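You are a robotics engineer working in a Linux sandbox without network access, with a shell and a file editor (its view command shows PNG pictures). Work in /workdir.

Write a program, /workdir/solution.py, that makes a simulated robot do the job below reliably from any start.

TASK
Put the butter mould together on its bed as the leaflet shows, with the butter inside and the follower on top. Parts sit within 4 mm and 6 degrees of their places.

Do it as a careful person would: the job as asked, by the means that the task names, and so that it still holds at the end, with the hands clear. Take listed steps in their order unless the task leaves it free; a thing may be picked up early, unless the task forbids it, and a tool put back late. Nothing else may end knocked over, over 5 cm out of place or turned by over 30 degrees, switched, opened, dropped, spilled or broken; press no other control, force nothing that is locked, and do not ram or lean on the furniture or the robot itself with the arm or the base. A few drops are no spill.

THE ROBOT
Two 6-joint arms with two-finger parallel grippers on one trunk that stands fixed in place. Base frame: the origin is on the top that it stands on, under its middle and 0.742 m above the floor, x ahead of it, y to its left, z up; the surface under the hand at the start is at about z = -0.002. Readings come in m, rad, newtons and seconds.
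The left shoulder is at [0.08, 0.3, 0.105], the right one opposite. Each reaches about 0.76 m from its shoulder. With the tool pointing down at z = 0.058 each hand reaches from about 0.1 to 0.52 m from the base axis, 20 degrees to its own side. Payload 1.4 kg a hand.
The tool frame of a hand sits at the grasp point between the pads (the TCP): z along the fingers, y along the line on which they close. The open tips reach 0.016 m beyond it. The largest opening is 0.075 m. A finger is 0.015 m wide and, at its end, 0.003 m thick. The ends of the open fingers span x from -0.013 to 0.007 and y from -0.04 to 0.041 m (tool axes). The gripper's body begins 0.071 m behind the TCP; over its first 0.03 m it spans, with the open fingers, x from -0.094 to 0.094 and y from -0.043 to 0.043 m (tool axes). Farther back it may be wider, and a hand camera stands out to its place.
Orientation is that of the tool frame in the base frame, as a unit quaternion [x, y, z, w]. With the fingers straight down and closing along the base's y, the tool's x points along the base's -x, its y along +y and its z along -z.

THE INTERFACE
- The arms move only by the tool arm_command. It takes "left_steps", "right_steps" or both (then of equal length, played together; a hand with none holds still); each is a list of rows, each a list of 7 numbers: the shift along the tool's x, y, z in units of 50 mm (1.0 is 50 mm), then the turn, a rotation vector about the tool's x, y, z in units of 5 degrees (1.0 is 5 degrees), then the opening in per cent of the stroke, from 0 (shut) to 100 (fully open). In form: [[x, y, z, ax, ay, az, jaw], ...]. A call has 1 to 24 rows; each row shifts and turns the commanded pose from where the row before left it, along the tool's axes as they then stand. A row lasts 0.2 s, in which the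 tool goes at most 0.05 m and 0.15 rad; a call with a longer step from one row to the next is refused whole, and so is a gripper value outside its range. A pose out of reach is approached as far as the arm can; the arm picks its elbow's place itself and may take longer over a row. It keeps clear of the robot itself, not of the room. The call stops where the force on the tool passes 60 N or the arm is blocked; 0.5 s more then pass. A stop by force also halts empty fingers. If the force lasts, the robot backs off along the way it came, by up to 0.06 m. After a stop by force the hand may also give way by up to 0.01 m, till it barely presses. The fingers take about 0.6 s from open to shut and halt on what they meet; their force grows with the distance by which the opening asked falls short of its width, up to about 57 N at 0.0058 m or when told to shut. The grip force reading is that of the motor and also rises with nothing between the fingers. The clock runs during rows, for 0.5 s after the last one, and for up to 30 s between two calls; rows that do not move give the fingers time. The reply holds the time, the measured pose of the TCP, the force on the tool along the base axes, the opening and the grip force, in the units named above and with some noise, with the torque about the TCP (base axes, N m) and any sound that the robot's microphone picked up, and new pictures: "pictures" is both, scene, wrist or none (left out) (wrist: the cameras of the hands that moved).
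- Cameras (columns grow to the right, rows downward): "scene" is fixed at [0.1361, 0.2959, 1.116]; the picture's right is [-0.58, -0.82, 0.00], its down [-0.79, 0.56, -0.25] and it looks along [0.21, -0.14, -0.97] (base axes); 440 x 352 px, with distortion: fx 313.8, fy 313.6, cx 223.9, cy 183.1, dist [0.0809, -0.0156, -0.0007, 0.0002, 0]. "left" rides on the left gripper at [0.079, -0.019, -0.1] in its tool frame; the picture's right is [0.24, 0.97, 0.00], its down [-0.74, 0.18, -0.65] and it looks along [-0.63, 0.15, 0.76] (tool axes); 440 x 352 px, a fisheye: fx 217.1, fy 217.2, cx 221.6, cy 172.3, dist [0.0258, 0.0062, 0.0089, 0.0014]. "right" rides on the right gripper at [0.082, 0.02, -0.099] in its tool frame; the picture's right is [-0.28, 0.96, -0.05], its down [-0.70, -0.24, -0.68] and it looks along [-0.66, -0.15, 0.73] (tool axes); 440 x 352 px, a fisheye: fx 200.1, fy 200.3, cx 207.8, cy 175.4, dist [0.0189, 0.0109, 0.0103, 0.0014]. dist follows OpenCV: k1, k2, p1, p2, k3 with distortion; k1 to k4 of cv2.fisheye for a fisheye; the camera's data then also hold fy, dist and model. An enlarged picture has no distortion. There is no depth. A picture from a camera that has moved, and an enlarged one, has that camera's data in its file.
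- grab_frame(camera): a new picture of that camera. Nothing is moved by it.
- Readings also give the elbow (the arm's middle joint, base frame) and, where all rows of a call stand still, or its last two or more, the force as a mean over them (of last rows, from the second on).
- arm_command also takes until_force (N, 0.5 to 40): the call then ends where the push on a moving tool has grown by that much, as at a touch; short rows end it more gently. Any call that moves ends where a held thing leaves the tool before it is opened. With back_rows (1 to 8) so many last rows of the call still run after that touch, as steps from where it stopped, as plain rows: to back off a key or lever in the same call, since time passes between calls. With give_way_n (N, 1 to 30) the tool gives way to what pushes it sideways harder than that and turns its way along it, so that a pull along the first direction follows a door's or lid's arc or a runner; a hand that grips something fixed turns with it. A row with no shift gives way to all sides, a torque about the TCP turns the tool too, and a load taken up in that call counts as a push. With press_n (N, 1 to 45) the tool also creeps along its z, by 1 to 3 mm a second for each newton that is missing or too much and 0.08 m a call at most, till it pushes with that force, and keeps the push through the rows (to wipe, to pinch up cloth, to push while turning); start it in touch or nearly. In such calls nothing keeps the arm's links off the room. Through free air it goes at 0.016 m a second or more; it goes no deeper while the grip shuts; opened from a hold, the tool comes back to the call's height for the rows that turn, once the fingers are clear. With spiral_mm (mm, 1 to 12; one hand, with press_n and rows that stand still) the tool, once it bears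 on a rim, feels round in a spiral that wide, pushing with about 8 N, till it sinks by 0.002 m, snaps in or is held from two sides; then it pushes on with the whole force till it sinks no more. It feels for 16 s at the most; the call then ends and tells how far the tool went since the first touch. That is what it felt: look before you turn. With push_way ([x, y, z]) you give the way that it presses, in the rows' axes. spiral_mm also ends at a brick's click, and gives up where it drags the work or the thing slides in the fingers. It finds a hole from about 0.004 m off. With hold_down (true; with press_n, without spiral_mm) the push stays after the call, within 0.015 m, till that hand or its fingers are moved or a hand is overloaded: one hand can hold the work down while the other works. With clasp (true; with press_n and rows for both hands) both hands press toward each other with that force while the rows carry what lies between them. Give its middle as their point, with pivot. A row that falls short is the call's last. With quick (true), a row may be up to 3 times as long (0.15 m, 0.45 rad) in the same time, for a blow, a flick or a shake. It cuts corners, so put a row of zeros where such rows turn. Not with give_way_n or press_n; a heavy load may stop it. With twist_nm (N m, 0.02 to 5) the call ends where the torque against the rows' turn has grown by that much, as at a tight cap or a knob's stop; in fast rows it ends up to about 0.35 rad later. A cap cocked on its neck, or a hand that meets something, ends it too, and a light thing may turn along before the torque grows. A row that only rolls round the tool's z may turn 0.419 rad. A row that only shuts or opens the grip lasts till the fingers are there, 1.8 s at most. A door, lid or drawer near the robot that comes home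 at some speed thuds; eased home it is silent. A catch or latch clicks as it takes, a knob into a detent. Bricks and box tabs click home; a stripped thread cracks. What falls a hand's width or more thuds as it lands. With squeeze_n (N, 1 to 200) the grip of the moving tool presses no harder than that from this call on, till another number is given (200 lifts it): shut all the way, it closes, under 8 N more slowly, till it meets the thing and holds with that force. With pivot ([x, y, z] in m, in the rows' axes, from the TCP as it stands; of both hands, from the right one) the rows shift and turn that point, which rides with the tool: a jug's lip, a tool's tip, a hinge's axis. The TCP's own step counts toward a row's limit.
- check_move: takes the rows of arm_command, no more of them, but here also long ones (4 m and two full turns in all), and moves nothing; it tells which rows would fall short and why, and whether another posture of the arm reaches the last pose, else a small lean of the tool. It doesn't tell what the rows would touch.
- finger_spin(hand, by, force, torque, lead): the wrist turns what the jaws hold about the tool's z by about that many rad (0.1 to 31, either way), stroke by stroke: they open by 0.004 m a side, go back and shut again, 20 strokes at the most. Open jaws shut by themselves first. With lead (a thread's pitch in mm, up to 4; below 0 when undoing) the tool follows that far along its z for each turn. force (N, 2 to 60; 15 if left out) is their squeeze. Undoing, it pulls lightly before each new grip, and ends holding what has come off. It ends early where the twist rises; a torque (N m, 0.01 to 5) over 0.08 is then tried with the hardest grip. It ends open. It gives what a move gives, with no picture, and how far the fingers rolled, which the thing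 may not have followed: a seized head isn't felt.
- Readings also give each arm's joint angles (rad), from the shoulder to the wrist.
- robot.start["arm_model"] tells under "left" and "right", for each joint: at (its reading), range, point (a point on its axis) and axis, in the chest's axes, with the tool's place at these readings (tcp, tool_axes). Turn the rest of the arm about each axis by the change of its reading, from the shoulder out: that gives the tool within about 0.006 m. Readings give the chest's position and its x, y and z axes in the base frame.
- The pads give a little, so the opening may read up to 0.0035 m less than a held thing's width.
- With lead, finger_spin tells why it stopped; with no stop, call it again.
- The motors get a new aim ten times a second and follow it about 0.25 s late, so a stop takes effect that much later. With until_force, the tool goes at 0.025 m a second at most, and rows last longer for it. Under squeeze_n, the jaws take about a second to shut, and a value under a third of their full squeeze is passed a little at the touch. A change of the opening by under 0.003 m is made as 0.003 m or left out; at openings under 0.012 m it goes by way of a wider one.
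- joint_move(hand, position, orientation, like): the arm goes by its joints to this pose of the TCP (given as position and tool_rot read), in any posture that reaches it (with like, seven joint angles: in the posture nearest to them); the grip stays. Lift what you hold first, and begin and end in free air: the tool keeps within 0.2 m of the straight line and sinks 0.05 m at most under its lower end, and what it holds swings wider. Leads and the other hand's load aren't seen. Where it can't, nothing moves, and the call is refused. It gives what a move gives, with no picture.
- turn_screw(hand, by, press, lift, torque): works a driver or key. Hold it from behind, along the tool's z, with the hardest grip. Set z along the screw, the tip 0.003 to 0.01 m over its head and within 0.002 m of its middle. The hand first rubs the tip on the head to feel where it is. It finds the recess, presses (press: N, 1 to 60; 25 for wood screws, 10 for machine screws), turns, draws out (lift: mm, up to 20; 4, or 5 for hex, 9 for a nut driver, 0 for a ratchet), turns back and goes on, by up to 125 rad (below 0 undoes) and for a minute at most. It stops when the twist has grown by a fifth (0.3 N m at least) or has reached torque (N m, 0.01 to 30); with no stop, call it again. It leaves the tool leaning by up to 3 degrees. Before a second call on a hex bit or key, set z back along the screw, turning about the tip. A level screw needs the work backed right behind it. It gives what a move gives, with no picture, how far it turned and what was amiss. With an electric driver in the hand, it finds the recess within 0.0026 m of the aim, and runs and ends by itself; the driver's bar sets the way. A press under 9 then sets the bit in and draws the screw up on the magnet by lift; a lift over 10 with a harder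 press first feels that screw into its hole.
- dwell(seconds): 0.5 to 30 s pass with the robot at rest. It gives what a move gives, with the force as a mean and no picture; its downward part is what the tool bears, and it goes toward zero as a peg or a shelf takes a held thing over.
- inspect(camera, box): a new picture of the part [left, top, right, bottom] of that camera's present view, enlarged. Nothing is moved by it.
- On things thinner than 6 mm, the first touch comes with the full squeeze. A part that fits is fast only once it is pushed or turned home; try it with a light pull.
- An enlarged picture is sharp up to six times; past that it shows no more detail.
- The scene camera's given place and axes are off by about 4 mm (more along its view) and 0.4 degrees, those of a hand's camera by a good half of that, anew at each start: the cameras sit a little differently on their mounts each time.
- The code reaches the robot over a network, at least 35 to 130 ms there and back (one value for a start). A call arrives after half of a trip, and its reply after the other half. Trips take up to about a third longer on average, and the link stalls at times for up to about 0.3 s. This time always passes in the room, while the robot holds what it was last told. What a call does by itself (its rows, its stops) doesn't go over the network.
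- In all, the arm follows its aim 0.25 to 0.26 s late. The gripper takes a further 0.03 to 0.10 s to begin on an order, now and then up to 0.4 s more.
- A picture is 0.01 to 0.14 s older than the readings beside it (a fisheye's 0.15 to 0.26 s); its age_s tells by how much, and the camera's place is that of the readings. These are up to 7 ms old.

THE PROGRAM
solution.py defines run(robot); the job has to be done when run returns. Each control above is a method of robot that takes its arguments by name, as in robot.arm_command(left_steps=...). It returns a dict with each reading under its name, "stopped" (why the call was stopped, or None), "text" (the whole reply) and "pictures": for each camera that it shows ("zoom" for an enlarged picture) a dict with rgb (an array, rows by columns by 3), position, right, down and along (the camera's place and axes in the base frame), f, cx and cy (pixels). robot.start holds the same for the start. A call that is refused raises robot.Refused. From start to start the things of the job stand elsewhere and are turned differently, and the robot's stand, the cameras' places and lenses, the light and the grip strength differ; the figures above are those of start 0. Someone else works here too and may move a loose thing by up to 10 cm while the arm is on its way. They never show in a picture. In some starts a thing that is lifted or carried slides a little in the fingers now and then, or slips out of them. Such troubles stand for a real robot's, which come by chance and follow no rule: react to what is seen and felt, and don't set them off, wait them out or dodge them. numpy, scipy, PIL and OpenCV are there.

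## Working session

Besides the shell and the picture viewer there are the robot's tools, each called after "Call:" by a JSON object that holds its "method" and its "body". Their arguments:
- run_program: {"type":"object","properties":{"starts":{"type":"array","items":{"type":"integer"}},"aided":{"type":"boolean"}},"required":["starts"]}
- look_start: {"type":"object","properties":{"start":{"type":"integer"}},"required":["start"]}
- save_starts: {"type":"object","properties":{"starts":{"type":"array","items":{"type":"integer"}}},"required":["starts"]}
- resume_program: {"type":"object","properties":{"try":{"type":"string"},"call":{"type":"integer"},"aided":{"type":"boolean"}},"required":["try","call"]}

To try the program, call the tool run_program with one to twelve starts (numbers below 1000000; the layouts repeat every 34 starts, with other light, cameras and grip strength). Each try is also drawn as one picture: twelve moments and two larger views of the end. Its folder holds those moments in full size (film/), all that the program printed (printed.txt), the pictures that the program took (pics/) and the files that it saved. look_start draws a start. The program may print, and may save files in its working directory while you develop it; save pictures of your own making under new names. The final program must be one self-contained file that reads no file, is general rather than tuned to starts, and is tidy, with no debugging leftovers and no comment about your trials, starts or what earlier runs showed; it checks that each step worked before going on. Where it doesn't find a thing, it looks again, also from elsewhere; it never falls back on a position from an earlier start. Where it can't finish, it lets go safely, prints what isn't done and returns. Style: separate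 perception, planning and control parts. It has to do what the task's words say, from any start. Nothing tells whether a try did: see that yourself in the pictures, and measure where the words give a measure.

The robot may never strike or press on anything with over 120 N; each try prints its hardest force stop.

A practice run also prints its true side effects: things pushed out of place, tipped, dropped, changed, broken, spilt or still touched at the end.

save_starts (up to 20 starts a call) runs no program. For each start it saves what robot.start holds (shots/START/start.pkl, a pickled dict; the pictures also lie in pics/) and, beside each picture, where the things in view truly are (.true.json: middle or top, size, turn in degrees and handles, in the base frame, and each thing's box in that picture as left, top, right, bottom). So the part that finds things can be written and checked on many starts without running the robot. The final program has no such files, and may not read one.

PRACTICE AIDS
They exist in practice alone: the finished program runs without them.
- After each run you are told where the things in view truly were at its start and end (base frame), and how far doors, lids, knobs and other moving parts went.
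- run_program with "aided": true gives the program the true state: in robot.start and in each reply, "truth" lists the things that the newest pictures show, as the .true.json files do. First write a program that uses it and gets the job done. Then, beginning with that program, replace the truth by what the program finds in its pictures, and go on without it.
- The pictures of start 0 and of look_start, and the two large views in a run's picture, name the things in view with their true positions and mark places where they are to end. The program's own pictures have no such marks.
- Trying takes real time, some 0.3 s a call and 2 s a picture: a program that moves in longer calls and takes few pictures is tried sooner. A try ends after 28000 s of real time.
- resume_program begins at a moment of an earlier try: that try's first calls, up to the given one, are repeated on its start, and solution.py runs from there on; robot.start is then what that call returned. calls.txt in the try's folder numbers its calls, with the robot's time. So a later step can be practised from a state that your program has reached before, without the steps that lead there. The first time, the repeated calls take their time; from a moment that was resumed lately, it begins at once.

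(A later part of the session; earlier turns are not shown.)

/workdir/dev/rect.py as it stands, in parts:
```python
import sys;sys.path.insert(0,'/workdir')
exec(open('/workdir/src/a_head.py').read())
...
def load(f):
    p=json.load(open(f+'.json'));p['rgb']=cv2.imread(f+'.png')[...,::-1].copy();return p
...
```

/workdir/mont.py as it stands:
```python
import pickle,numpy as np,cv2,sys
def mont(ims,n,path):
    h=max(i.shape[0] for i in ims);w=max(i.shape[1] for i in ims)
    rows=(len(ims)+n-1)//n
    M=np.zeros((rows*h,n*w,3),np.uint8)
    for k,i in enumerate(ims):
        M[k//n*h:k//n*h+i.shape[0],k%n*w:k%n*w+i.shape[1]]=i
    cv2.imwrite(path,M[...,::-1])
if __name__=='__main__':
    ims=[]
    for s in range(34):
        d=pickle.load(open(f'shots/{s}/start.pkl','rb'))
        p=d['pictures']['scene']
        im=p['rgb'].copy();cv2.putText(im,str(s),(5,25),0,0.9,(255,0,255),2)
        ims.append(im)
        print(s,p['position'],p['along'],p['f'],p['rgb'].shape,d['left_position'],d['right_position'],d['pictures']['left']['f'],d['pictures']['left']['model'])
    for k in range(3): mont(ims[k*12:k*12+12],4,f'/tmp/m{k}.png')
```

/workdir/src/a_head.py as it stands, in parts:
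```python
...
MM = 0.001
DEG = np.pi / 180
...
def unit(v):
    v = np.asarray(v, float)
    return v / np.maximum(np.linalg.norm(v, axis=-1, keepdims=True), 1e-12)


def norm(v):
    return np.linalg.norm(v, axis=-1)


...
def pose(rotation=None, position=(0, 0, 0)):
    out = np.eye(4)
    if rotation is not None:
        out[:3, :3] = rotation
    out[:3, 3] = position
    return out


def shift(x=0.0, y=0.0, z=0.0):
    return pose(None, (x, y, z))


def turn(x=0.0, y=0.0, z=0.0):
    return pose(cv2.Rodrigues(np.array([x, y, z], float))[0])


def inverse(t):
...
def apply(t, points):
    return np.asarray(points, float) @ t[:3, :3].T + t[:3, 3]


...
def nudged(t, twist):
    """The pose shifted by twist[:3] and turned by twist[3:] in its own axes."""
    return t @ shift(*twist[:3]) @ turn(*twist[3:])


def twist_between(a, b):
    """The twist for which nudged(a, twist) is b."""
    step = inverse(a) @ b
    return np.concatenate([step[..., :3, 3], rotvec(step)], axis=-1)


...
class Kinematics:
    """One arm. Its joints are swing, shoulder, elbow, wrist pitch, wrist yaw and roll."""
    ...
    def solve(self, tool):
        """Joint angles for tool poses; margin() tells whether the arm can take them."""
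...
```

View /tmp/a.png

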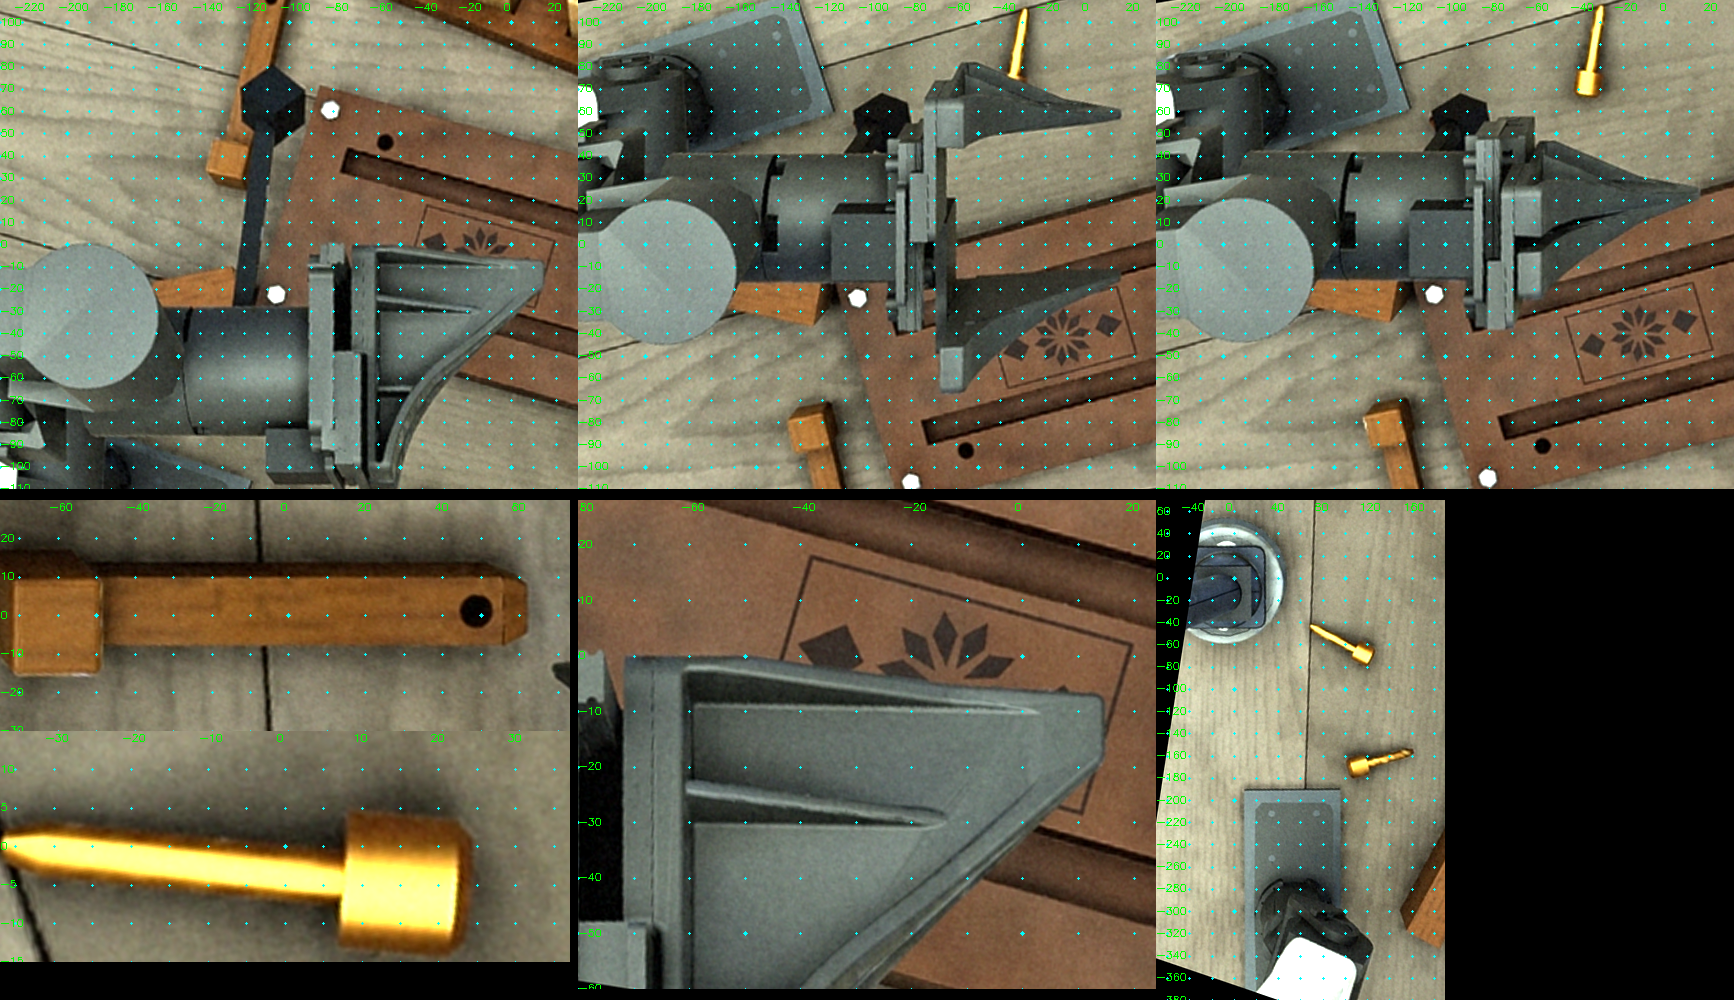

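```bash
cd /workdir; cat > src/b_shapes.py <<'E'


# ======================================================================================
# Models of the things
# ======================================================================================

TABLE, WALNUT, MAPLE, TEAK, BRASS, BUTTER, BEECH, STEEL, HOLE, ROBOT = range(10)
COLOURS = np.array([(95, 90, 78), (84, 54, 38), (170, 132, 74), (92, 52, 22), (150, 95, 25), (215, 195, 95),
                    (150, 112, 72), (190, 195, 190), (20, 14, 10), (26, 26, 25)], float)
TINT_AXES = np.array([(0.25, 0.35, 0.15), (0.9, 0.0, -0.9), (0.6, -1.2, 0.6)], np.float32)


def tint(rgb):
    """Lightness, warmth and redness; their differences do not depend on exposure or colour cast."""
    return np.log(np.asarray(rgb, np.float32) + 10) @ TINT_AXES.T


class Shape:
    """Convex solids, given in mm, with sample points along the edges that a camera can see."""

    def __init__(self, scale=1.0, spacing=1.5):
        self.mm, self.spacing = scale * MM, spacing
        self.hulls, self.materials, self.planes, self.lines, self.blocks = [], [], [], [], []

    def line(self, a, b, radius=(0, 0), outward=(0, 0, 0), hand=0, crease=False):
        """An edge. With a radius it is the outline of a rounded part, on one hand of its core."""
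        a, b = np.array(a, float), np.array(b, float)
        count = max(1, int(norm(b - a) / self.spacing))
        for share in (np.arange(count) + 0.5) / count:
            self.lines.append([*(a + share * (b - a)), *unit(b - a), radius[0] + share * (radius[1] - radius[0]),
                               *outward, hand, crease])

    def ring(self, x, y, z, radius):
        for a in np.linspace(0, 2 * np.pi, int(2 * np.pi * radius / self.spacing) + 4, endpoint=False):
            c, s = np.cos(a), np.sin(a)
            self.lines.append([x + radius * c, y + radius * s, z, -s, c, 0, 0, 0, 0, 0, 0, 0])

    def solid(self, points, material, edges=True):
        hull = ConvexHull(np.array(points, float))
        self.hulls.append(hull.points[hull.vertices] * self.mm)
        self.materials.append(material)
        self.planes.append(np.unique(hull.equations.round(5), axis=0))
        for i, j in [(i, j) for i, near in enumerate(hull.neighbors) for j in near if edges and i < j]:
            if hull.equations[i, :3] @ hull.equations[j, :3] < 0.8:
                self.line(*hull.points[np.intersect1d(hull.simplices[i], hull.simplices[j])], crease=True)

    def box(self, spans, material, cuts=(), edges=True):
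        """A box given by its three spans, less the boxes in cuts."""
        pieces = [np.array(spans, float)]
        for cut in np.array(cuts, float):
            left = []
            for piece in pieces:
                if (piece[:, 0] >= cut[:, 1]).any() or (piece[:, 1] <= cut[:, 0]).any():
                    left.append(piece)
                    continue
                for axis, end in itertools.product((1, 0, 2), (0, 1)):
                    if piece[axis, 0] < cut[axis, end] < piece[axis, 1]:
                        left.append(piece.copy())
                        left[-1][axis, 1 - end] = piece[axis, end] = cut[axis, end]
            pieces = left
        for piece in pieces:
            self.solid(list(itertools.product(*piece)), material, edges)

    def rounded_box(self, spans, radius, material):
        core = np.array(spans, float) + (radius, -radius)
        corners = np.array(list(itertools.product(*core)))
        signs = np.array(list(itertools.product((-1, 1), repeat=3)))
        self.solid(np.concatenate([corners + signs * way * radius for way in np.eye(3)]), material, False)
        for i, j in itertools.combinations(range(8), 2):
            if signs[i] @ signs[j] == 1:
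                for hand in (-1, 0, 1):
                    self.line(corners[i], corners[j], (radius, radius), unit(signs[i] + signs[j]), hand)

    def turned(self, profile, material, x=0.0, y=0.0, rings=()):
        """A convex round part on an upright axis, from its (height, radius) profile."""
        angles = np.arange(12) * np.pi / 6
        self.solid([(x + r * np.cos(a), y + r * np.sin(a), z) for z, r in profile for a in angles], material, False)
        for (z0, r0), (z1, r1) in zip(profile, profile[1:]):
            for hand in (-1, 1) if abs(z1 - z0) > 3 else ():
                self.line((x, y, z0), (x, y, z1), (r0, r1), hand=hand)
        for i in rings:
            self.ring(x, y, *profile[i])

    def hole(self, x, y, z, radius):
        self.turned([(z - 1, radius), (z + 0.05, radius)], HOLE, x, y, rings=[1])

    def finish(self, *blocks):
        """Packs the shape for use; blocks are the boxes that a hand has to keep off."""
        rows = np.array(self.lines, float).reshape(-1, 12)
        rows = rows[np.unique((rows[:, [0, 1, 2, 10]] * (1, 1, 1, 9) / self.spacing * 1.5).round(), axis=0,
                              return_index=True)[1]]
        across = unit(np.cross(rows[:, 3:6], (0.21, 0.47, 0.86)))
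        filled = 0
        for a in np.arange(8) * np.pi / 4:
            probe = rows[:, :3] + 0.3 * (np.cos(a) * across + np.sin(a) * np.cross(rows[:, 3:6], across))
            filled = filled + np.any([(probe @ p[:, :3].T + p[:, 3]).max(1, initial=-9) < 0 for p in self.planes], 0)
        rows = rows[(rows[:, 11] == 0) | ((filled != 4) & (filled != 8))]
        self.cores, self.tangents, self.radii = rows[:, :3] * self.mm, rows[:, 3:6], rows[:, 6] * self.mm
        self.outwards, self.hands = rows[:, 7:10], rows[:, 10]
        self.owners = np.concatenate([np.full(len(p), i) for i, p in enumerate(self.planes)])
        self.planes = np.concatenate(self.planes) * (1, 1, 1, self.mm) + (0, 0, 0, 0.02 * MM)
        self.materials = np.array(self.materials)
        self.corners = np.concatenate(self.hulls)
        self.centre = (self.corners.min(0) + self.corners.max(0)) / 2
        self.radius = norm(self.corners - self.centre).max()
        self.blocks = np.array(blocks, float).reshape(-1, 3, 2) * self.mm
        return self

    def edges(self, eye):
        """Edge points and their directions as seen from a point, hidden ones included."""
        sight = unit(self.cores - eye)
        aside = unit(np.cross(self.tangents, sight)) * self.hands[:, None]
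        bevel = norm(self.outwards) > 0
        facing = np.where(self.hands == 0, -(sight * self.outwards).sum(1) - 0.1, (aside * self.outwards).sum(1))
        keep = ~bevel | (facing > 0.707)
        points = self.cores + self.radii[:, None] * np.where(self.hands[:, None] == 0, self.outwards, aside)
        return points[keep], self.tangents[keep]

    def cast(self, eye, rays):
        """For each ray, one over the length to its first hit (0 for none) and the material there."""
        near, material = np.zeros(len(rays)), np.zeros(len(rays), int)
        to_centre = self.centre - eye
        aimed = np.flatnonzero(norm(np.cross(unit(rays), to_centre)) < self.radius)
        height = self.planes[:, :3] @ eye + self.planes[:, 3]
        front = height > 0
        solids = np.intersect1d(self.owners[front], self.owners[~front])
        if len(aimed) and len(solids):
            bounds = []
            for side, pick in ((front, np.minimum), (~front, np.maximum)):
                side = side & np.isin(self.owners, solids)
                slopes = (self.planes[side, :3] / -height[side, None]).astype(np.float32)
                bounds.append(pick.reduceat(slopes @ rays[aimed].T.astype(np.float32),
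                                            np.searchsorted(self.owners[side], solids)))
            hits = np.where(bounds[0] > np.maximum(bounds[1], 0), bounds[0], 0)
            near[aimed], material[aimed] = hits.max(0), self.materials[solids[hits.argmax(0)]]
        return near, material


def about(centre, size):
    return centre - size / 2, centre + size / 2


class Frame:
    """A pose that rides on another one, or stands in the world."""

    def __init__(self, local=None, parent=None):
        self.local, self.parent = np.eye(4) if local is None else local, parent

    @property
    def world(self):
        return self.local if self.parent is None else self.parent.world @ self.local

    def lineage(self):
        return [self] + (self.parent.lineage() if self.parent else [])

    def attach(self, parent):
        self.local = self.world if parent is None else inverse(parent.world) @ self.world
        self.parent = parent


class Body(Frame):
    """A shape at a pose."""

    def __init__(self, kind, shape, local=None, parent=None):
        super().__init__(local, parent)
        self.kind, self.shape = kind, shape

    @property
    def centre(self):
        return apply(self.world, self.shape.centre)
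E
cat > src/d_vision.py <<'E'


# ======================================================================================
# Perception
# ======================================================================================

class Picture:
    """One picture with its lens; frame is the camera's pose."""

    def __init__(self, data, frame):
        self.rgb, self.frame = np.ascontiguousarray(data["rgb"]), frame
        self.focal = np.array([data["f"], data.get("fy", data["f"])])
        self.middle = np.array([data["cx"], data["cy"]]) - 0.5
        self.fisheye = data.get("model") == "fisheye"
        self.dist = np.array(data.get("dist", np.zeros(4)), float)[:4 if self.fisheye else 2]
        self.size = np.array(self.rgb.shape[1::-1])
        self.smooth = cv2.GaussianBlur(self.rgb.astype(np.float32), (0, 0), 0.7)
        self.valid = np.zeros(self.rgb.shape[:2], bool)
        self.valid[2:-2, 2:-2] = True
        if self.fisheye:
            rows, columns = np.indices(self.valid.shape)
            self.valid &= np.hypot(columns - self.middle[0], rows - self.middle[1]) < 1.02 * self.focal[0]

    @staticmethod
    def placed(data):
        """The camera pose that comes with a picture."""
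        axes = np.stack([data["right"], data["down"], data["along"]], 1)
        return pose(Rotation.from_matrix(axes).as_matrix(), data["position"])

    def bent(self, r):
        return r * (1 + sum(k * r ** (2 * i + 2) for i, k in enumerate(self.dist)))

    def project(self, points):
        p = apply(inverse(self.frame.world), points)
        aside = np.maximum(np.hypot(p[..., 0], p[..., 1]), 1e-9)
        if self.fisheye:
            r = np.minimum(np.arctan2(aside, p[..., 2]), 1.8)
        else:
            r = np.minimum(aside / np.maximum(p[..., 2], 1e-6), 1.3 if self.dist.any() else 20)
        return self.middle + self.focal * p[..., :2] * (self.bent(r) / aside)[..., None]

    def rays(self, pixels):
        flat = (np.asarray(pixels, float) - self.middle) / self.focal
        r = seen = np.maximum(norm(flat), 1e-9)
        for _ in range(5):
            r = r * seen / self.bent(r)
        angle = r if self.fisheye else np.arctan(r)
        local = np.concatenate([flat * (np.sin(angle) / seen)[..., None], np.cos(angle)[..., None]], -1)
        return local @ self.frame.world[:3, :3].T

    @property
    def eye(self):
        return self.frame.world[:3, 3]

    def on_level(self, pixels, height):
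        """Where the pixels' rays meet a level plane; far away if they do not."""
        rays = self.rays(pixels)
        return self.eye + rays * ((height - self.eye[2]) / np.minimum(rays[..., 2], -1e-3))[..., None]

    def shows(self, pixels):
        at = np.clip(np.rint(pixels), 0, self.size - 1).astype(int)
        return self.valid[at[..., 1], at[..., 0]]


def sample(image, pixels):
    """Interpolates an image at an array of pixel positions."""
    flat = np.asarray(pixels, np.float32).reshape(-1, 2)
    grid = np.concatenate([flat, np.zeros((512 - len(flat) % 512, 2), np.float32)]).reshape(-1, 512, 2)
    values = cv2.remap(image, grid, None, cv2.INTER_LINEAR, borderMode=cv2.BORDER_REPLICATE)
    return values.reshape((-1,) + image.shape[2:])[:len(flat)].reshape(np.shape(pixels)[:-1] + image.shape[2:])


def cast(bodies, eye, rays):
    """For each ray, one over the length to its first hit, the material and the index of the body (or -1)."""
    near, material, which = np.zeros(len(rays)), np.full(len(rays), TABLE), np.full(len(rays), -1)
    for i, body in enumerate(bodies):
        back = inverse(body.world)
        hit, stuff = body.shape.cast(apply(back, eye), rays @ back[:3, :3].T)
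        first = hit > near
        near[first], material[first], which[first] = hit[first], stuff[first], i
    return near, material, which


class Outline:
    """The edges of some bodies that a picture should show, and the edges found beside them."""

    PEAKS = 6

    def __init__(self, picture, bodies, others, gap=3.0):
        self.picture, self.bodies = picture, bodies
        eye, found = picture.eye, []
        for i, body in enumerate(bodies):
            world = body.world
            points, tangents = body.shape.edges(apply(inverse(world), eye))
            found.append(np.column_stack([apply(world, points), tangents @ world[:3, :3].T, np.full(len(points), i)]))
        rows = np.concatenate(found)
        pixels = picture.project(rows[:, :3])
        keep = picture.shows(pixels) & (norm(np.cross(unit(rows[:, :3] - eye), rows[:, 3:6])) > 0.15)
        rows, pixels = rows[keep], pixels[keep]
        everything = list(bodies) + [body for body in others if body not in bodies]
        rays = rows[:, :3] - eye
        keep = np.flatnonzero(cast(everything, eye, rays)[0] < 1 + 0.6 * MM / norm(rays))
        keep = keep[np.unique(np.rint(pixels[keep] / gap) @ (1, 4096), return_index=True)[1]]
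        rows, pixels = rows[keep], pixels[keep]
        along = unit(picture.project(rows[:, :3] + 0.1 * MM * rows[:, 3:6]) - pixels)
        normals = along[:, ::-1] * (1, -1)
        beside = np.concatenate([pixels + step * normals for step in (-1.5, 1.5)])
        sides = cast(everything, eye, picture.rays(beside))[1].reshape(2, -1)
        fingers = np.array([body.kind == "finger" for body in bodies])[rows[:, 6].astype(int)]
        keep = (sides == ROBOT).sum(0) == fingers
        self.points, self.owner = rows[keep, :3], rows[keep, 6].astype(int)
        self.pixels, self.normals, self.along, self.sides = pixels[keep], normals[keep], along[keep], sides[:, keep]

    def slopes(self, frames):
        """How far each edge point moves across its edge, in pixels, for a twist of each frame."""
        steps = self.picture.project(self.points[:, None] + 0.01 * MM * np.eye(3)) - self.pixels[:, None]
        pull = (steps * self.normals[:, None]).sum(2) / (0.01 * MM)
        columns = []
        for frame in frames:
            world = frame.world
            sign = np.array([frame in body.lineage() for body in self.bodies], float)[self.owner]
            sign = (sign - (frame in self.picture.frame.lineage()))[:, None]
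            columns += [sign * (pull @ world[:3, :3]), sign * (np.cross(self.points - world[:3, 3], pull) @ world[:3, :3])]
        return np.concatenate(columns, 1)

    def search(self, reach):
        """The offsets and merits of the best edges within reach pixels across each edge point."""
        steps = np.arange(-reach - 3, reach + 4)
        track = self.pixels[:, None] + steps[:, None] * self.normals[:, None]
        strips = [sample(self.picture.smooth, track + k * self.along[:, None]) for k in (-1.5, 0, 1.5)]
        mean = sum(strips) / 3
        level = ndimage.uniform_filter1d(mean, 9, axis=1) + 10
        rise = np.gradient(mean, axis=1)
        across = (rise / level) @ TINT_AXES.T
        slant = norm(((strips[2] - strips[0]) / 3 / level) @ TINT_AXES.T)
        strength, sharp = norm(across), norm(rise @ TINT_AXES.T)
        merit = np.clip(strength - 0.006, 0, None) / (strength + 0.025)
        merit *= np.clip(1.3 - 1.5 * slant / (strength + 0.005), 0, 1) * self.picture.shows(track)
        change = tint(COLOURS)[self.sides[1]] - tint(COLOURS)[self.sides[0]]
        agree = (unit(across) * unit(change)[:, None]).sum(2)
        merit *= np.where(norm(change)[:, None] > 0.1, np.clip(0.6 + 0.7 * agree, 0.12, 1), 0.7)
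        before, here, after = sharp[:, 2:-4], sharp[:, 3:-3], sharp[:, 4:-2]
        merit = merit[:, 3:-3] * ((here > before) & (here >= after))
        offset = steps[3:-3] + np.clip((after - before) / np.maximum(4 * here - 2 * (before + after), 1e-6), -1, 1)
        best = np.argsort(-merit, 1)[:, :min(self.PEAKS, reach)]
        return np.take_along_axis(offset, best, 1), np.take_along_axis(merit, best, 1)


def spread(shifts, turns):
    """The covariance of a pose from its standard deviations in mm and degrees."""
    return np.diag(np.concatenate([np.broadcast_to(shifts, 3) * MM, np.broadcast_to(turns, 3) * DEG]) ** 2)


class Fit:
    """Moves free frames until the bodies' edges lie on the edges in the pictures.

    free maps each frame to the covariance of its present pose. The unknowns are counted in
    standard deviations, so that this prior knowledge weighs in as a plain sum of squares.
    """

    WEIGHT = 0.35

    def __init__(self, pictures, bodies, others, free):
        self.pictures, self.bodies, self.others = pictures, list(bodies), others
        self.frames = list(free)
        self.first = [frame.local for frame in self.frames]
        self.basis = np.zeros((6 * len(free), 6 * len(free)))
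        for i, covariance in enumerate(free.values()):
            values, vectors = np.linalg.eigh(covariance)
            self.basis[6 * i:6 * i + 6, 6 * i:6 * i + 6] = vectors * np.sqrt(np.maximum(values, 0))
        self.basis = self.basis[:, np.abs(self.basis).max(0) > 1e-9]
        self.state = np.zeros(self.basis.shape[1])
        self.stiffness = np.eye(len(self.state))

    def gather(self, gap, reach=None):
        self.outlines = [Outline(picture, self.bodies, self.others, gap) for picture in self.pictures]
        self.slopes = np.concatenate([outline.slopes(self.frames) for outline in self.outlines]) @ self.basis
        if reach is None:
            reach = int(np.clip(2.5 * np.percentile(norm(self.slopes), 85), 5, 45)) if len(self.slopes) else 5
        offsets, merits = zip(*[outline.search(reach) for outline in self.outlines])
        self.offsets, self.merits = np.concatenate(offsets).astype(np.float32), np.concatenate(merits).astype(np.float32)
        self.owner = np.concatenate([outline.owner for outline in self.outlines])
        self.gathered = self.state
        return reach

    def pulls(self, states, blur):
        misses = self.offsets.T[:, None] - ((states - self.gathered) @ self.slopes.T).astype(np.float32)
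        return misses, self.merits.T[:, None] * np.exp(misses ** 2 * np.float32(-0.5 / blur ** 2))

    def scores(self, states, blur):
        return self.pulls(states, blur)[1].max(0).sum(1) - 0.5 * (states ** 2).sum(1)

    def descend(self, states, blur, rounds):
        size = len(self.state)
        squares = (self.slopes[:, :, None] * self.slopes[:, None]).reshape(-1, size * size)
        for _ in range(rounds):
            misses, weights = self.pulls(states, blur)
            weight = weights.max(0) * self.WEIGHT / min(blur, 2.0) ** 2
            miss = (weights ** 2 * misses).sum(0) / ((weights ** 2).sum(0) + 1e-12)
            stiffness = (weight @ squares).reshape(-1, size, size) + np.eye(size)
            states = states + np.linalg.solve(stiffness, ((weight * miss) @ self.slopes - states)[..., None])[..., 0]
        self.stiffness = stiffness[0]
        return states

    def adopt(self, state):
        self.state = state
        for frame, first, twist in zip(self.frames, self.first, (self.basis @ state).reshape(-1, 6)):
            frame.local = nudged(first, twist)

    def search(self, tries=400):
        """Looks through all poses that the prior allows."""
        blur = max(self.gather(6.0) / 6, 1.5)
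        states = np.random.default_rng(0).normal(size=(tries, len(self.state))) * np.linspace(0.2, 1.2, tries)[:, None]
        states = np.vstack([self.state, states[np.argsort(-self.scores(states, blur))[:24]]])
        while blur > 1.1:
            states = self.descend(states, blur, 3)
            blur *= 0.65
        self.adopt(states[np.argmax(self.scores(states, 1.3))])
        return self

    def refine(self, blurs=(2.0, 1.0)):
        for blur in blurs:
            self.gather(3.0, 5)
            self.adopt(self.descend(self.descend(self.state[None], blur, 4), 0.8 * blur, 4)[0])
        return self

    def support(self, *bodies):
        """How well the edges of these bodies, or of all, were found (0 to 1), and how many points tell so."""
        merit = self.pulls(self.state[None], 1.0)[1].max(0)[0]
        if bodies:
            merit = merit[np.isin(self.owner, [self.bodies.index(body) for body in bodies])]
        return merit.sum() / max(len(merit), 1), len(merit)

    def covariance(self, frame):
        rows = self.basis[6 * self.frames.index(frame):][:6]
        return rows @ np.linalg.inv(self.stiffness) @ rows.T
E
cat > dev/lib.py <<'E'
import sys,glob,pickle,json,time,os
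sys.path.insert(0,'/workdir')
for f in sorted(glob.glob('/workdir/src/*.py')): exec(compile(open(f).read(),f,'exec'))
from mont import mont
np.set_printoptions(precision=2,suppress=True,linewidth=200)
def draw(pic,bodies,others=(),k=2,gain=1.3,text=None):
    o=Outline(pic,bodies,others,2.0)
    im=cv2.resize(np.clip(pic.rgb*gain,0,255).astype(np.uint8),None,fx=k,fy=k,interpolation=cv2.INTER_CUBIC)
    cols=[(0,255,0),(0,255,255),(255,0,255),(255,255,255),(80,140,255),(255,0,0)]
    for p,i in zip(o.pixels,o.owner):
        x,y=np.rint((p+0.5)*k-0.5).astype(int); im[y,x]=cols[i%6]
        if k>1: im[y,x+1]=cols[i%6]
    if text: cv2.putText(im,text,(4,16),0,0.5,(255,255,0),1)
    return im
E
cat > dev/pshapes.py <<'E'
P0=dict(bx=135,by0=-75,by1=79,bh=20,gl=211.5,gw=17.2,gy=37,gd=8,hx=82.5,hy=55,hr=5.5,sx=123,sy0=-61,sy1=66,sr=6.3,sh=3,
 dx=58,dw=13,dd=6,mx=82.5,mw=20,mz0=30,mz1=44,
 kl=24,tw=18,tz0=0,tz1=12,tl=127,tc=6,tcw=12,tcz0=2,tcz1=9,thx=114,thr=4.2,
 ph=18,pc=2.5,pcr=7,pr=3.4,pt=6,ptr=1.6,
 fh=14,fr=14,fn=8,fk=38,fc=3,fcr=11,br=4,er=1.2,frr=1.5,kr=1.5)
def mk(kind,P,s):
    globals().update(P);S=Shape(s,2.0 if kind in('bed','holder','side') else 1.0)
    if kind=='bed':
        S.box([(-bx,bx),(by0,by1),(-bh,0)],WALNUT,[[about(0,gl),about(y,gw),(-gd,1)] for y in(-gy,gy)])
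        for x in(-1,1):
            S.hole(x*hx,hy,0,hr)
            for y in (sy0,sy1): S.solid([(x*sx+sr*np.sin(a),y+sr*np.cos(a),z) for a in np.arange(6)*np.pi/3 for z in(0,sh)],STEEL)
    if kind=='holder': S.box([about(0,236),about(0,156),(0,18)],TEAK)
    if kind=='side': S.box([about(0,210),about(0,16),(0,66)],MAPLE,[[about(x*mx,mw),(-9,9),(mz0,mz1)] for x in(-1,1)]+[[about(x*dx,dw),(8-dd,9),(-1,67)] for x in(-1,1)])
    if kind=='end': S.rounded_box([about(0,68.4),about(0,12),(0,58)],er,MAPLE)
    if kind=='bar':
        S.rounded_box([(-12,kl-12),about(0,26),(0,24)],kr,TEAK)
        S.solid([(x,y,z) for x in(kl-12,tl-tc) for y in about(0,tw) for z in(tz0,tz1)]+[(tl,y,z) for y in about(0,tcw) for z in(tcz0,tcz1)],TEAK)
        S.hole(thx,0,tz1,thr)
    if kind=='pin':
        S.turned([(9-ph,9),(9-pc,9),(9,pcr)],BRASS,rings=[0,1,2]);S.turned([(-51,ptr),(-51+pt,pr),(9-ph,pr)],BRASS,rings=[0])
    if kind=='follower':
        S.rounded_box([about(0,100.8),about(0,55.8),(0,fh)],frr,BEECH);S.turned([(fh,fn),(fk,fn)],BEECH);S.turned([(fk,fr),(53-fc,fr),(53,fcr)],BEECH,rings=[0,1])
    if kind=='butter': S.rounded_box([about(0,98),about(0,53),(0,46)],br,BUTTER)
    return S.finish()
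def finger(sg,pad=0):
    S=Shape(1,1.0)
    def sec(z,x0,x1,t): return [(x,sg*y,z) for x in(x0-pad,x1+pad) for y in(-pad,t+pad)]
    S.solid(sec(16+pad,-5,6,3)+sec(-20,-32,10,12),ROBOT);S.solid(sec(-20,-32,10,12)+sec(-50,-60,13,26),ROBOT);S.solid(sec(-48,-70,13,26)+sec(-54,-92,13,26)+sec(-71,-92,13,26),ROBOT)
    return S.finish()
FS={sg:finger(sg,3) for sg in(-1,1)}
PALM=Shape();PALM.box([(-100,12),(-45,45),(-90,-58)],ROBOT);PALM.finish()
def hand(tool,w): return [Body('finger',FS[sg],shift(y=sg*w/2),tool) for sg in(-1,1)]+[Body('palm',PALM,None,tool)]
def readpose(r,h): return pose(Rotation.from_quat(r[h+'_tool_rot']).as_matrix(),r[h+'_position'])
def mount(st,h): return inverse(readpose(st,h))@Picture.placed(st['pictures'][h])
E
cat > /tmp/t.py <<'E'
exec(open('dev/lib.py').read());exec(open('dev/pshapes.py').read())
s=1.019
out=[]
for run in ('007_start20','007_start54'):
  log,st=pickle.load(open(f'runs/{run}/log.pkl','rb'))
  bed=Body('bed',mk('bed',P0,s),shift(0.283,-0.085,0.016)@turn(z=-92*DEG))
  sc=Frame(Picture.placed(log[0]['pic']))
  pics=[Picture(l['pic'],sc) for l in log[:3]]
  t=time.time();F=Fit(pics[:1],[bed],[],{bed:spread(8,(.3,.3,2))}).search().refine();print(F.support(),time.time()-t,bed.local[:3,3]*1000)
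  ims=[draw(pics[0],[bed],k=1)]
  for l in log[4:]:
    M=mount(st,l['cam']);T0=Picture.placed(l['pic'])@inverse(M)
    tool=Frame(T0 if l['tag']=='cal' else tool.local);pic=Picture(l['pic'],Frame(M,tool));H=hand(tool,0.075)
    t=time.time()
    if l['tag']=='cal': Fit([pic],[bed],H,{tool:spread(10,3)}).search(1500).search()
    F=Fit([pic],[bed],H,{tool:spread(10,3)}).refine()
    print(l['cam'],l['tag'],'%.2f %d'%F.support(),'%.2f'%(time.time()-t),twist_between(T0,tool.local)/[MM,MM,MM,DEG,DEG,DEG],Kinematics(l['cam']).solve(T0)) if len(ims)%4<2 else 0
    ims.append(draw(pic,[bed]+H[:2],H,k=1))
    out.append(dict(run=run,l=l,M=M,T0=T0,T=tool.local,bed=bed.local,sup=F.support()))
  mont([i[:352] for i in ims[:6]+ims[30:36]],4,'/tmp/a.png')
pickle.dump(out,open('dev/cal.pkl','wb'))
E
python3 /tmp/t.py
```

```text
(np.float32(0.54724884), 1076) 0.08308696746826172 [281.28 -84.16  16.81]
right cal 0.53 501 0.10 [ 0.81 -2.13  1.92 -0.44 -0.38  2.06] [0.58 0.15 1.76 1.24 0.31 1.66]
right cal 0.56 516 0.09 [-0.96  6.76  3.45  1.1  -0.33  1.98] [ 0.66  0.34  1.6   1.39  0.04 -0.21]
right calz 0.55 631 0.02 [-0.72  6.28  3.53  0.86 -0.47  1.85] [ 0.66  0.34  1.6   1.39  0.04 -0.21]
right cal 0.54 610 0.10 [-8.59  5.43  2.88  0.8   1.32  2.04] [ 1.06  0.36  1.37  1.45  0.12 -1.36]
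right cal 0.55 554 0.09 [-3.45  8.74  3.85  1.95 -0.14  2.08] [ 1.01  0.22  1.77  1.37  0.09 -0.4 ]
right cal 0.60 745 0.11 [ 7.85  2.98  0.75  0.24 -1.61  1.85] [1.01 0.31 1.48 1.17 0.33 1.09]
right cal 0.51 516 0.09 [1.1  7.7  3.06 0.53 0.46 1.89] [ 0.5   0.25  1.64  1.08 -0.11 -0.55]
right cal 0.59 705 0.10 [ 5.37 -0.55 -0.42 -0.6  -1.44  2.25] [0.99 0.03 1.74 1.35 0.49 1.52]
right cal 0.53 453 0.07 [-3.6   5.55  3.89  0.18  0.33  1.93] [ 0.53  0.02  1.68  1.44 -0.08 -1.51]
right calz 0.61 701 0.02 [ 2.91  3.55 -1.69  0.52  0.08  2.13] [ 0.54 -0.19  1.89  0.95  0.03  0.06]
right cal 0.51 570 0.09 [ 2.32  4.65  1.46  1.07 -0.46  1.88] [ 0.48  0.15  1.66  1.39 -0.01  0.2 ]
right cal 0.59 681 0.09 [ 3.88  5.91  2.57  1.15 -0.83  2.03] [0.8  0.08 1.62 1.37 0.02 0.19]
right calz 0.60 1010 0.02 [ 4.3   5.6   3.03  1.11 -0.94  1.94] [0.8  0.08 1.62 1.37 0.02 0.19]
left cal 0.58 439 0.08 [ 7.28 -2.    3.8   0.94 -0.13 -1.51] [-0.92  0.58  1.27  1.37  0.38 -1.33]
left cal 0.59 539 0.09 [-10.6   -7.42   2.08   0.11  -1.53  -1.89] [-1.23  0.35  1.58  1.24 -0.17  1.46]
left calz 0.49 841 0.02 [ -4.   -11.89   3.2   -0.56  -0.98  -1.26] [-0.83  0.41  1.34  1.25  0.35  1.16]
left cal 0.60 515 0.08 [  3.29 -13.29   0.9    0.29  -0.5   -1.35] [-1.03  0.56  0.9   1.34  0.09  0.24]
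left cal 0.63 635 0.10 [ 11.07 -10.83   1.19   0.39  -0.43  -1.49] [-0.98  0.51  1.24  1.33 -0.04 -0.55]
left calz 0.64 804 0.02 [ 11.13 -11.08   1.98   0.18  -0.48  -1.57] [-0.98  0.51  1.24  1.33 -0.04 -0.55]
left cal 0.63 639 0.09 [ 10.26 -12.94   1.93   0.17  -0.28  -1.52] [-1.14  0.43  1.21  1.33 -0.09 -0.51]
left cal 0.57 589 0.09 [ -5.88 -10.54   4.49  -0.23  -0.94  -1.48] [-1.02  0.5   1.24  1.3   0.23  1.19]
left cal 0.64 780 0.13 [13.79 -2.99 -0.37 -0.11  0.43 -1.87] [-1.09  0.51  1.21  1.39 -0.25 -1.41]
left cal 0.61 440 0.08 [ -8.02 -12.26   3.16   0.77  -0.89  -2.06] [-1.18  0.59  1.27  1.44 -0.2   0.86]
left cal 0.57 653 0.12 [10.89 -0.05 -0.64  0.31  0.82 -1.5 ] [-0.9   0.47  1.24  1.42  0.07 -1.5 ]
left cal 0.64 565 0.09 [  7.68 -12.14   1.87   0.14  -0.69  -1.73] [-1.    0.42  1.4   1.24 -0.01 -0.2 ]
left calz 0.63 609 0.02 [ 8.72 -5.82 -1.01  0.31  1.97 -1.66] [-0.96  0.85  0.64  1.41 -0.24 -0.78]
left cal 0.60 478 0.08 [  2.85 -13.36   1.55  -0.06  -0.34  -1.66] [-1.09  0.63  0.86  1.29  0.07  0.2 ]
(np.float32(0.5593154), 1088) 0.07407045364379883 [291.83 -85.63  23.28]
right cal 0.54 508 0.11 [-5.53  2.99 -5.93 -0.45 -0.68  2.06] [0.58 0.16 1.77 1.23 0.31 1.66]
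right cal 0.59 517 0.09 [-2.74 -4.67 -6.75  1.31 -0.71  1.92] [ 0.65  0.34  1.59  1.39  0.04 -0.22]
right calz 0.57 657 0.02 [-2.28 -5.03 -6.38  1.21 -0.96  1.89] [ 0.65  0.34  1.59  1.39  0.04 -0.22]
right cal 0.56 591 0.09 [ 3.03 -3.5  -5.24  0.46  0.75  1.89] [ 1.06  0.35  1.37  1.44  0.12 -1.37]
right cal 0.58 594 0.09 [-0.37 -3.91 -5.08  2.2  -0.39  2.09] [ 1.01  0.22  1.76  1.37  0.09 -0.39]
right cal 0.60 751 0.12 [-3.53 -1.11 -4.82  0.27 -1.86  1.95] [1.02 0.3  1.49 1.17 0.34 1.1 ]
right cal 0.54 540 0.10 [-1.69 -5.34 -6.    0.62  0.12  1.8 ] [ 0.5   0.26  1.62  1.08 -0.11 -0.55]
right cal 0.62 737 0.12 [-4.18  0.24 -5.22 -0.57 -1.78  2.25] [1.   0.03 1.75 1.34 0.49 1.53]
right cal 0.54 479 0.08 [ 3.54 -4.37 -6.64  0.6   0.18  1.81] [ 0.52  0.02  1.68  1.44 -0.08 -1.52]
right calz 0.63 767 0.02 [-5.23 -5.17 -6.78  0.61 -0.36  2.02] [ 0.54 -0.18  1.89  0.95  0.03  0.05]
right cal 0.57 562 0.09 [-3.65 -3.43 -6.9   0.93 -1.66  1.82] [ 0.48  0.15  1.67  1.39 -0.01  0.19]
right cal 0.60 669 0.09 [-2.08 -3.85 -6.39  1.41 -1.21  2.02] [0.78 0.06 1.64 1.35 0.02 0.18]
right calz 0.62 1036 0.02 [-2.17 -4.41 -5.98  1.26 -1.14  1.96] [0.78 0.06 1.64 1.35 0.02 0.18]
left cal 0.59 432 0.07 [ 3.86 -7.94 -6.46  1.46 -0.58 -1.34] [-0.93  0.57  1.28  1.37  0.38 -1.34]
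left cal 0.61 537 0.10 [ 0.38 -1.7  -4.84  0.37 -1.51 -1.8 ] [-1.22  0.35  1.59  1.23 -0.17  1.47]
left calz 0.52 812 0.02 [-2.33 -1.58 -6.2  -0.15 -1.   -1.04] [-0.83  0.4   1.35  1.24  0.35  1.15]
left cal 0.60 475 0.07 [-1.85 -4.5  -5.87  0.48 -0.67 -1.25] [-1.03  0.55  0.9   1.35  0.1   0.25]
left cal 0.64 627 0.10 [ 2.   -8.01 -7.08  0.71 -0.63 -1.4 ] [-0.97  0.5   1.25  1.33 -0.04 -0.55]
left calz 0.64 805 0.02 [ 2.15 -7.79 -6.33  0.79 -0.72 -1.39] [-0.97  0.5   1.25  1.33 -0.04 -0.55]
left cal 0.63 611 0.09 [ 1.88 -8.27 -4.47  0.47 -0.57 -1.44] [-1.14  0.45  1.19  1.34 -0.09 -0.51]
left cal 0.59 555 0.09 [-1.04 -1.09 -5.14  0.25 -1.07 -1.39] [-1.02  0.52  1.21  1.32  0.22  1.19]
left cal 0.63 782 0.11 [ 5.26 -7.81 -6.99  0.29  0.24 -1.77] [-1.09  0.49  1.23  1.39 -0.25 -1.41]
left cal 0.62 425 0.07 [-1.31 -1.53 -4.37  1.15 -1.14 -2.02] [-1.17  0.59  1.26  1.45 -0.2   0.86]
left cal 0.59 658 0.10 [ 6.12 -7.66 -9.03  0.83  0.39 -1.42] [-0.9   0.47  1.26  1.42  0.07 -1.5 ]
left cal 0.64 555 0.08 [ 0.42 -6.15 -6.26  0.53 -0.83 -1.64] [-1.    0.42  1.39  1.25 -0.01 -0.2 ]
left calz 0.64 622 0.02 [-1.25 -5.98 -5.54  0.69  1.53 -1.58] [-0.96  0.87  0.6   1.43 -0.24 -0.78]
left cal 0.61 466 0.07 [-0.65 -3.89 -4.63  0.45 -0.61 -1.12] [-1.09  0.63  0.85  1.29  0.07  0.19]
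```

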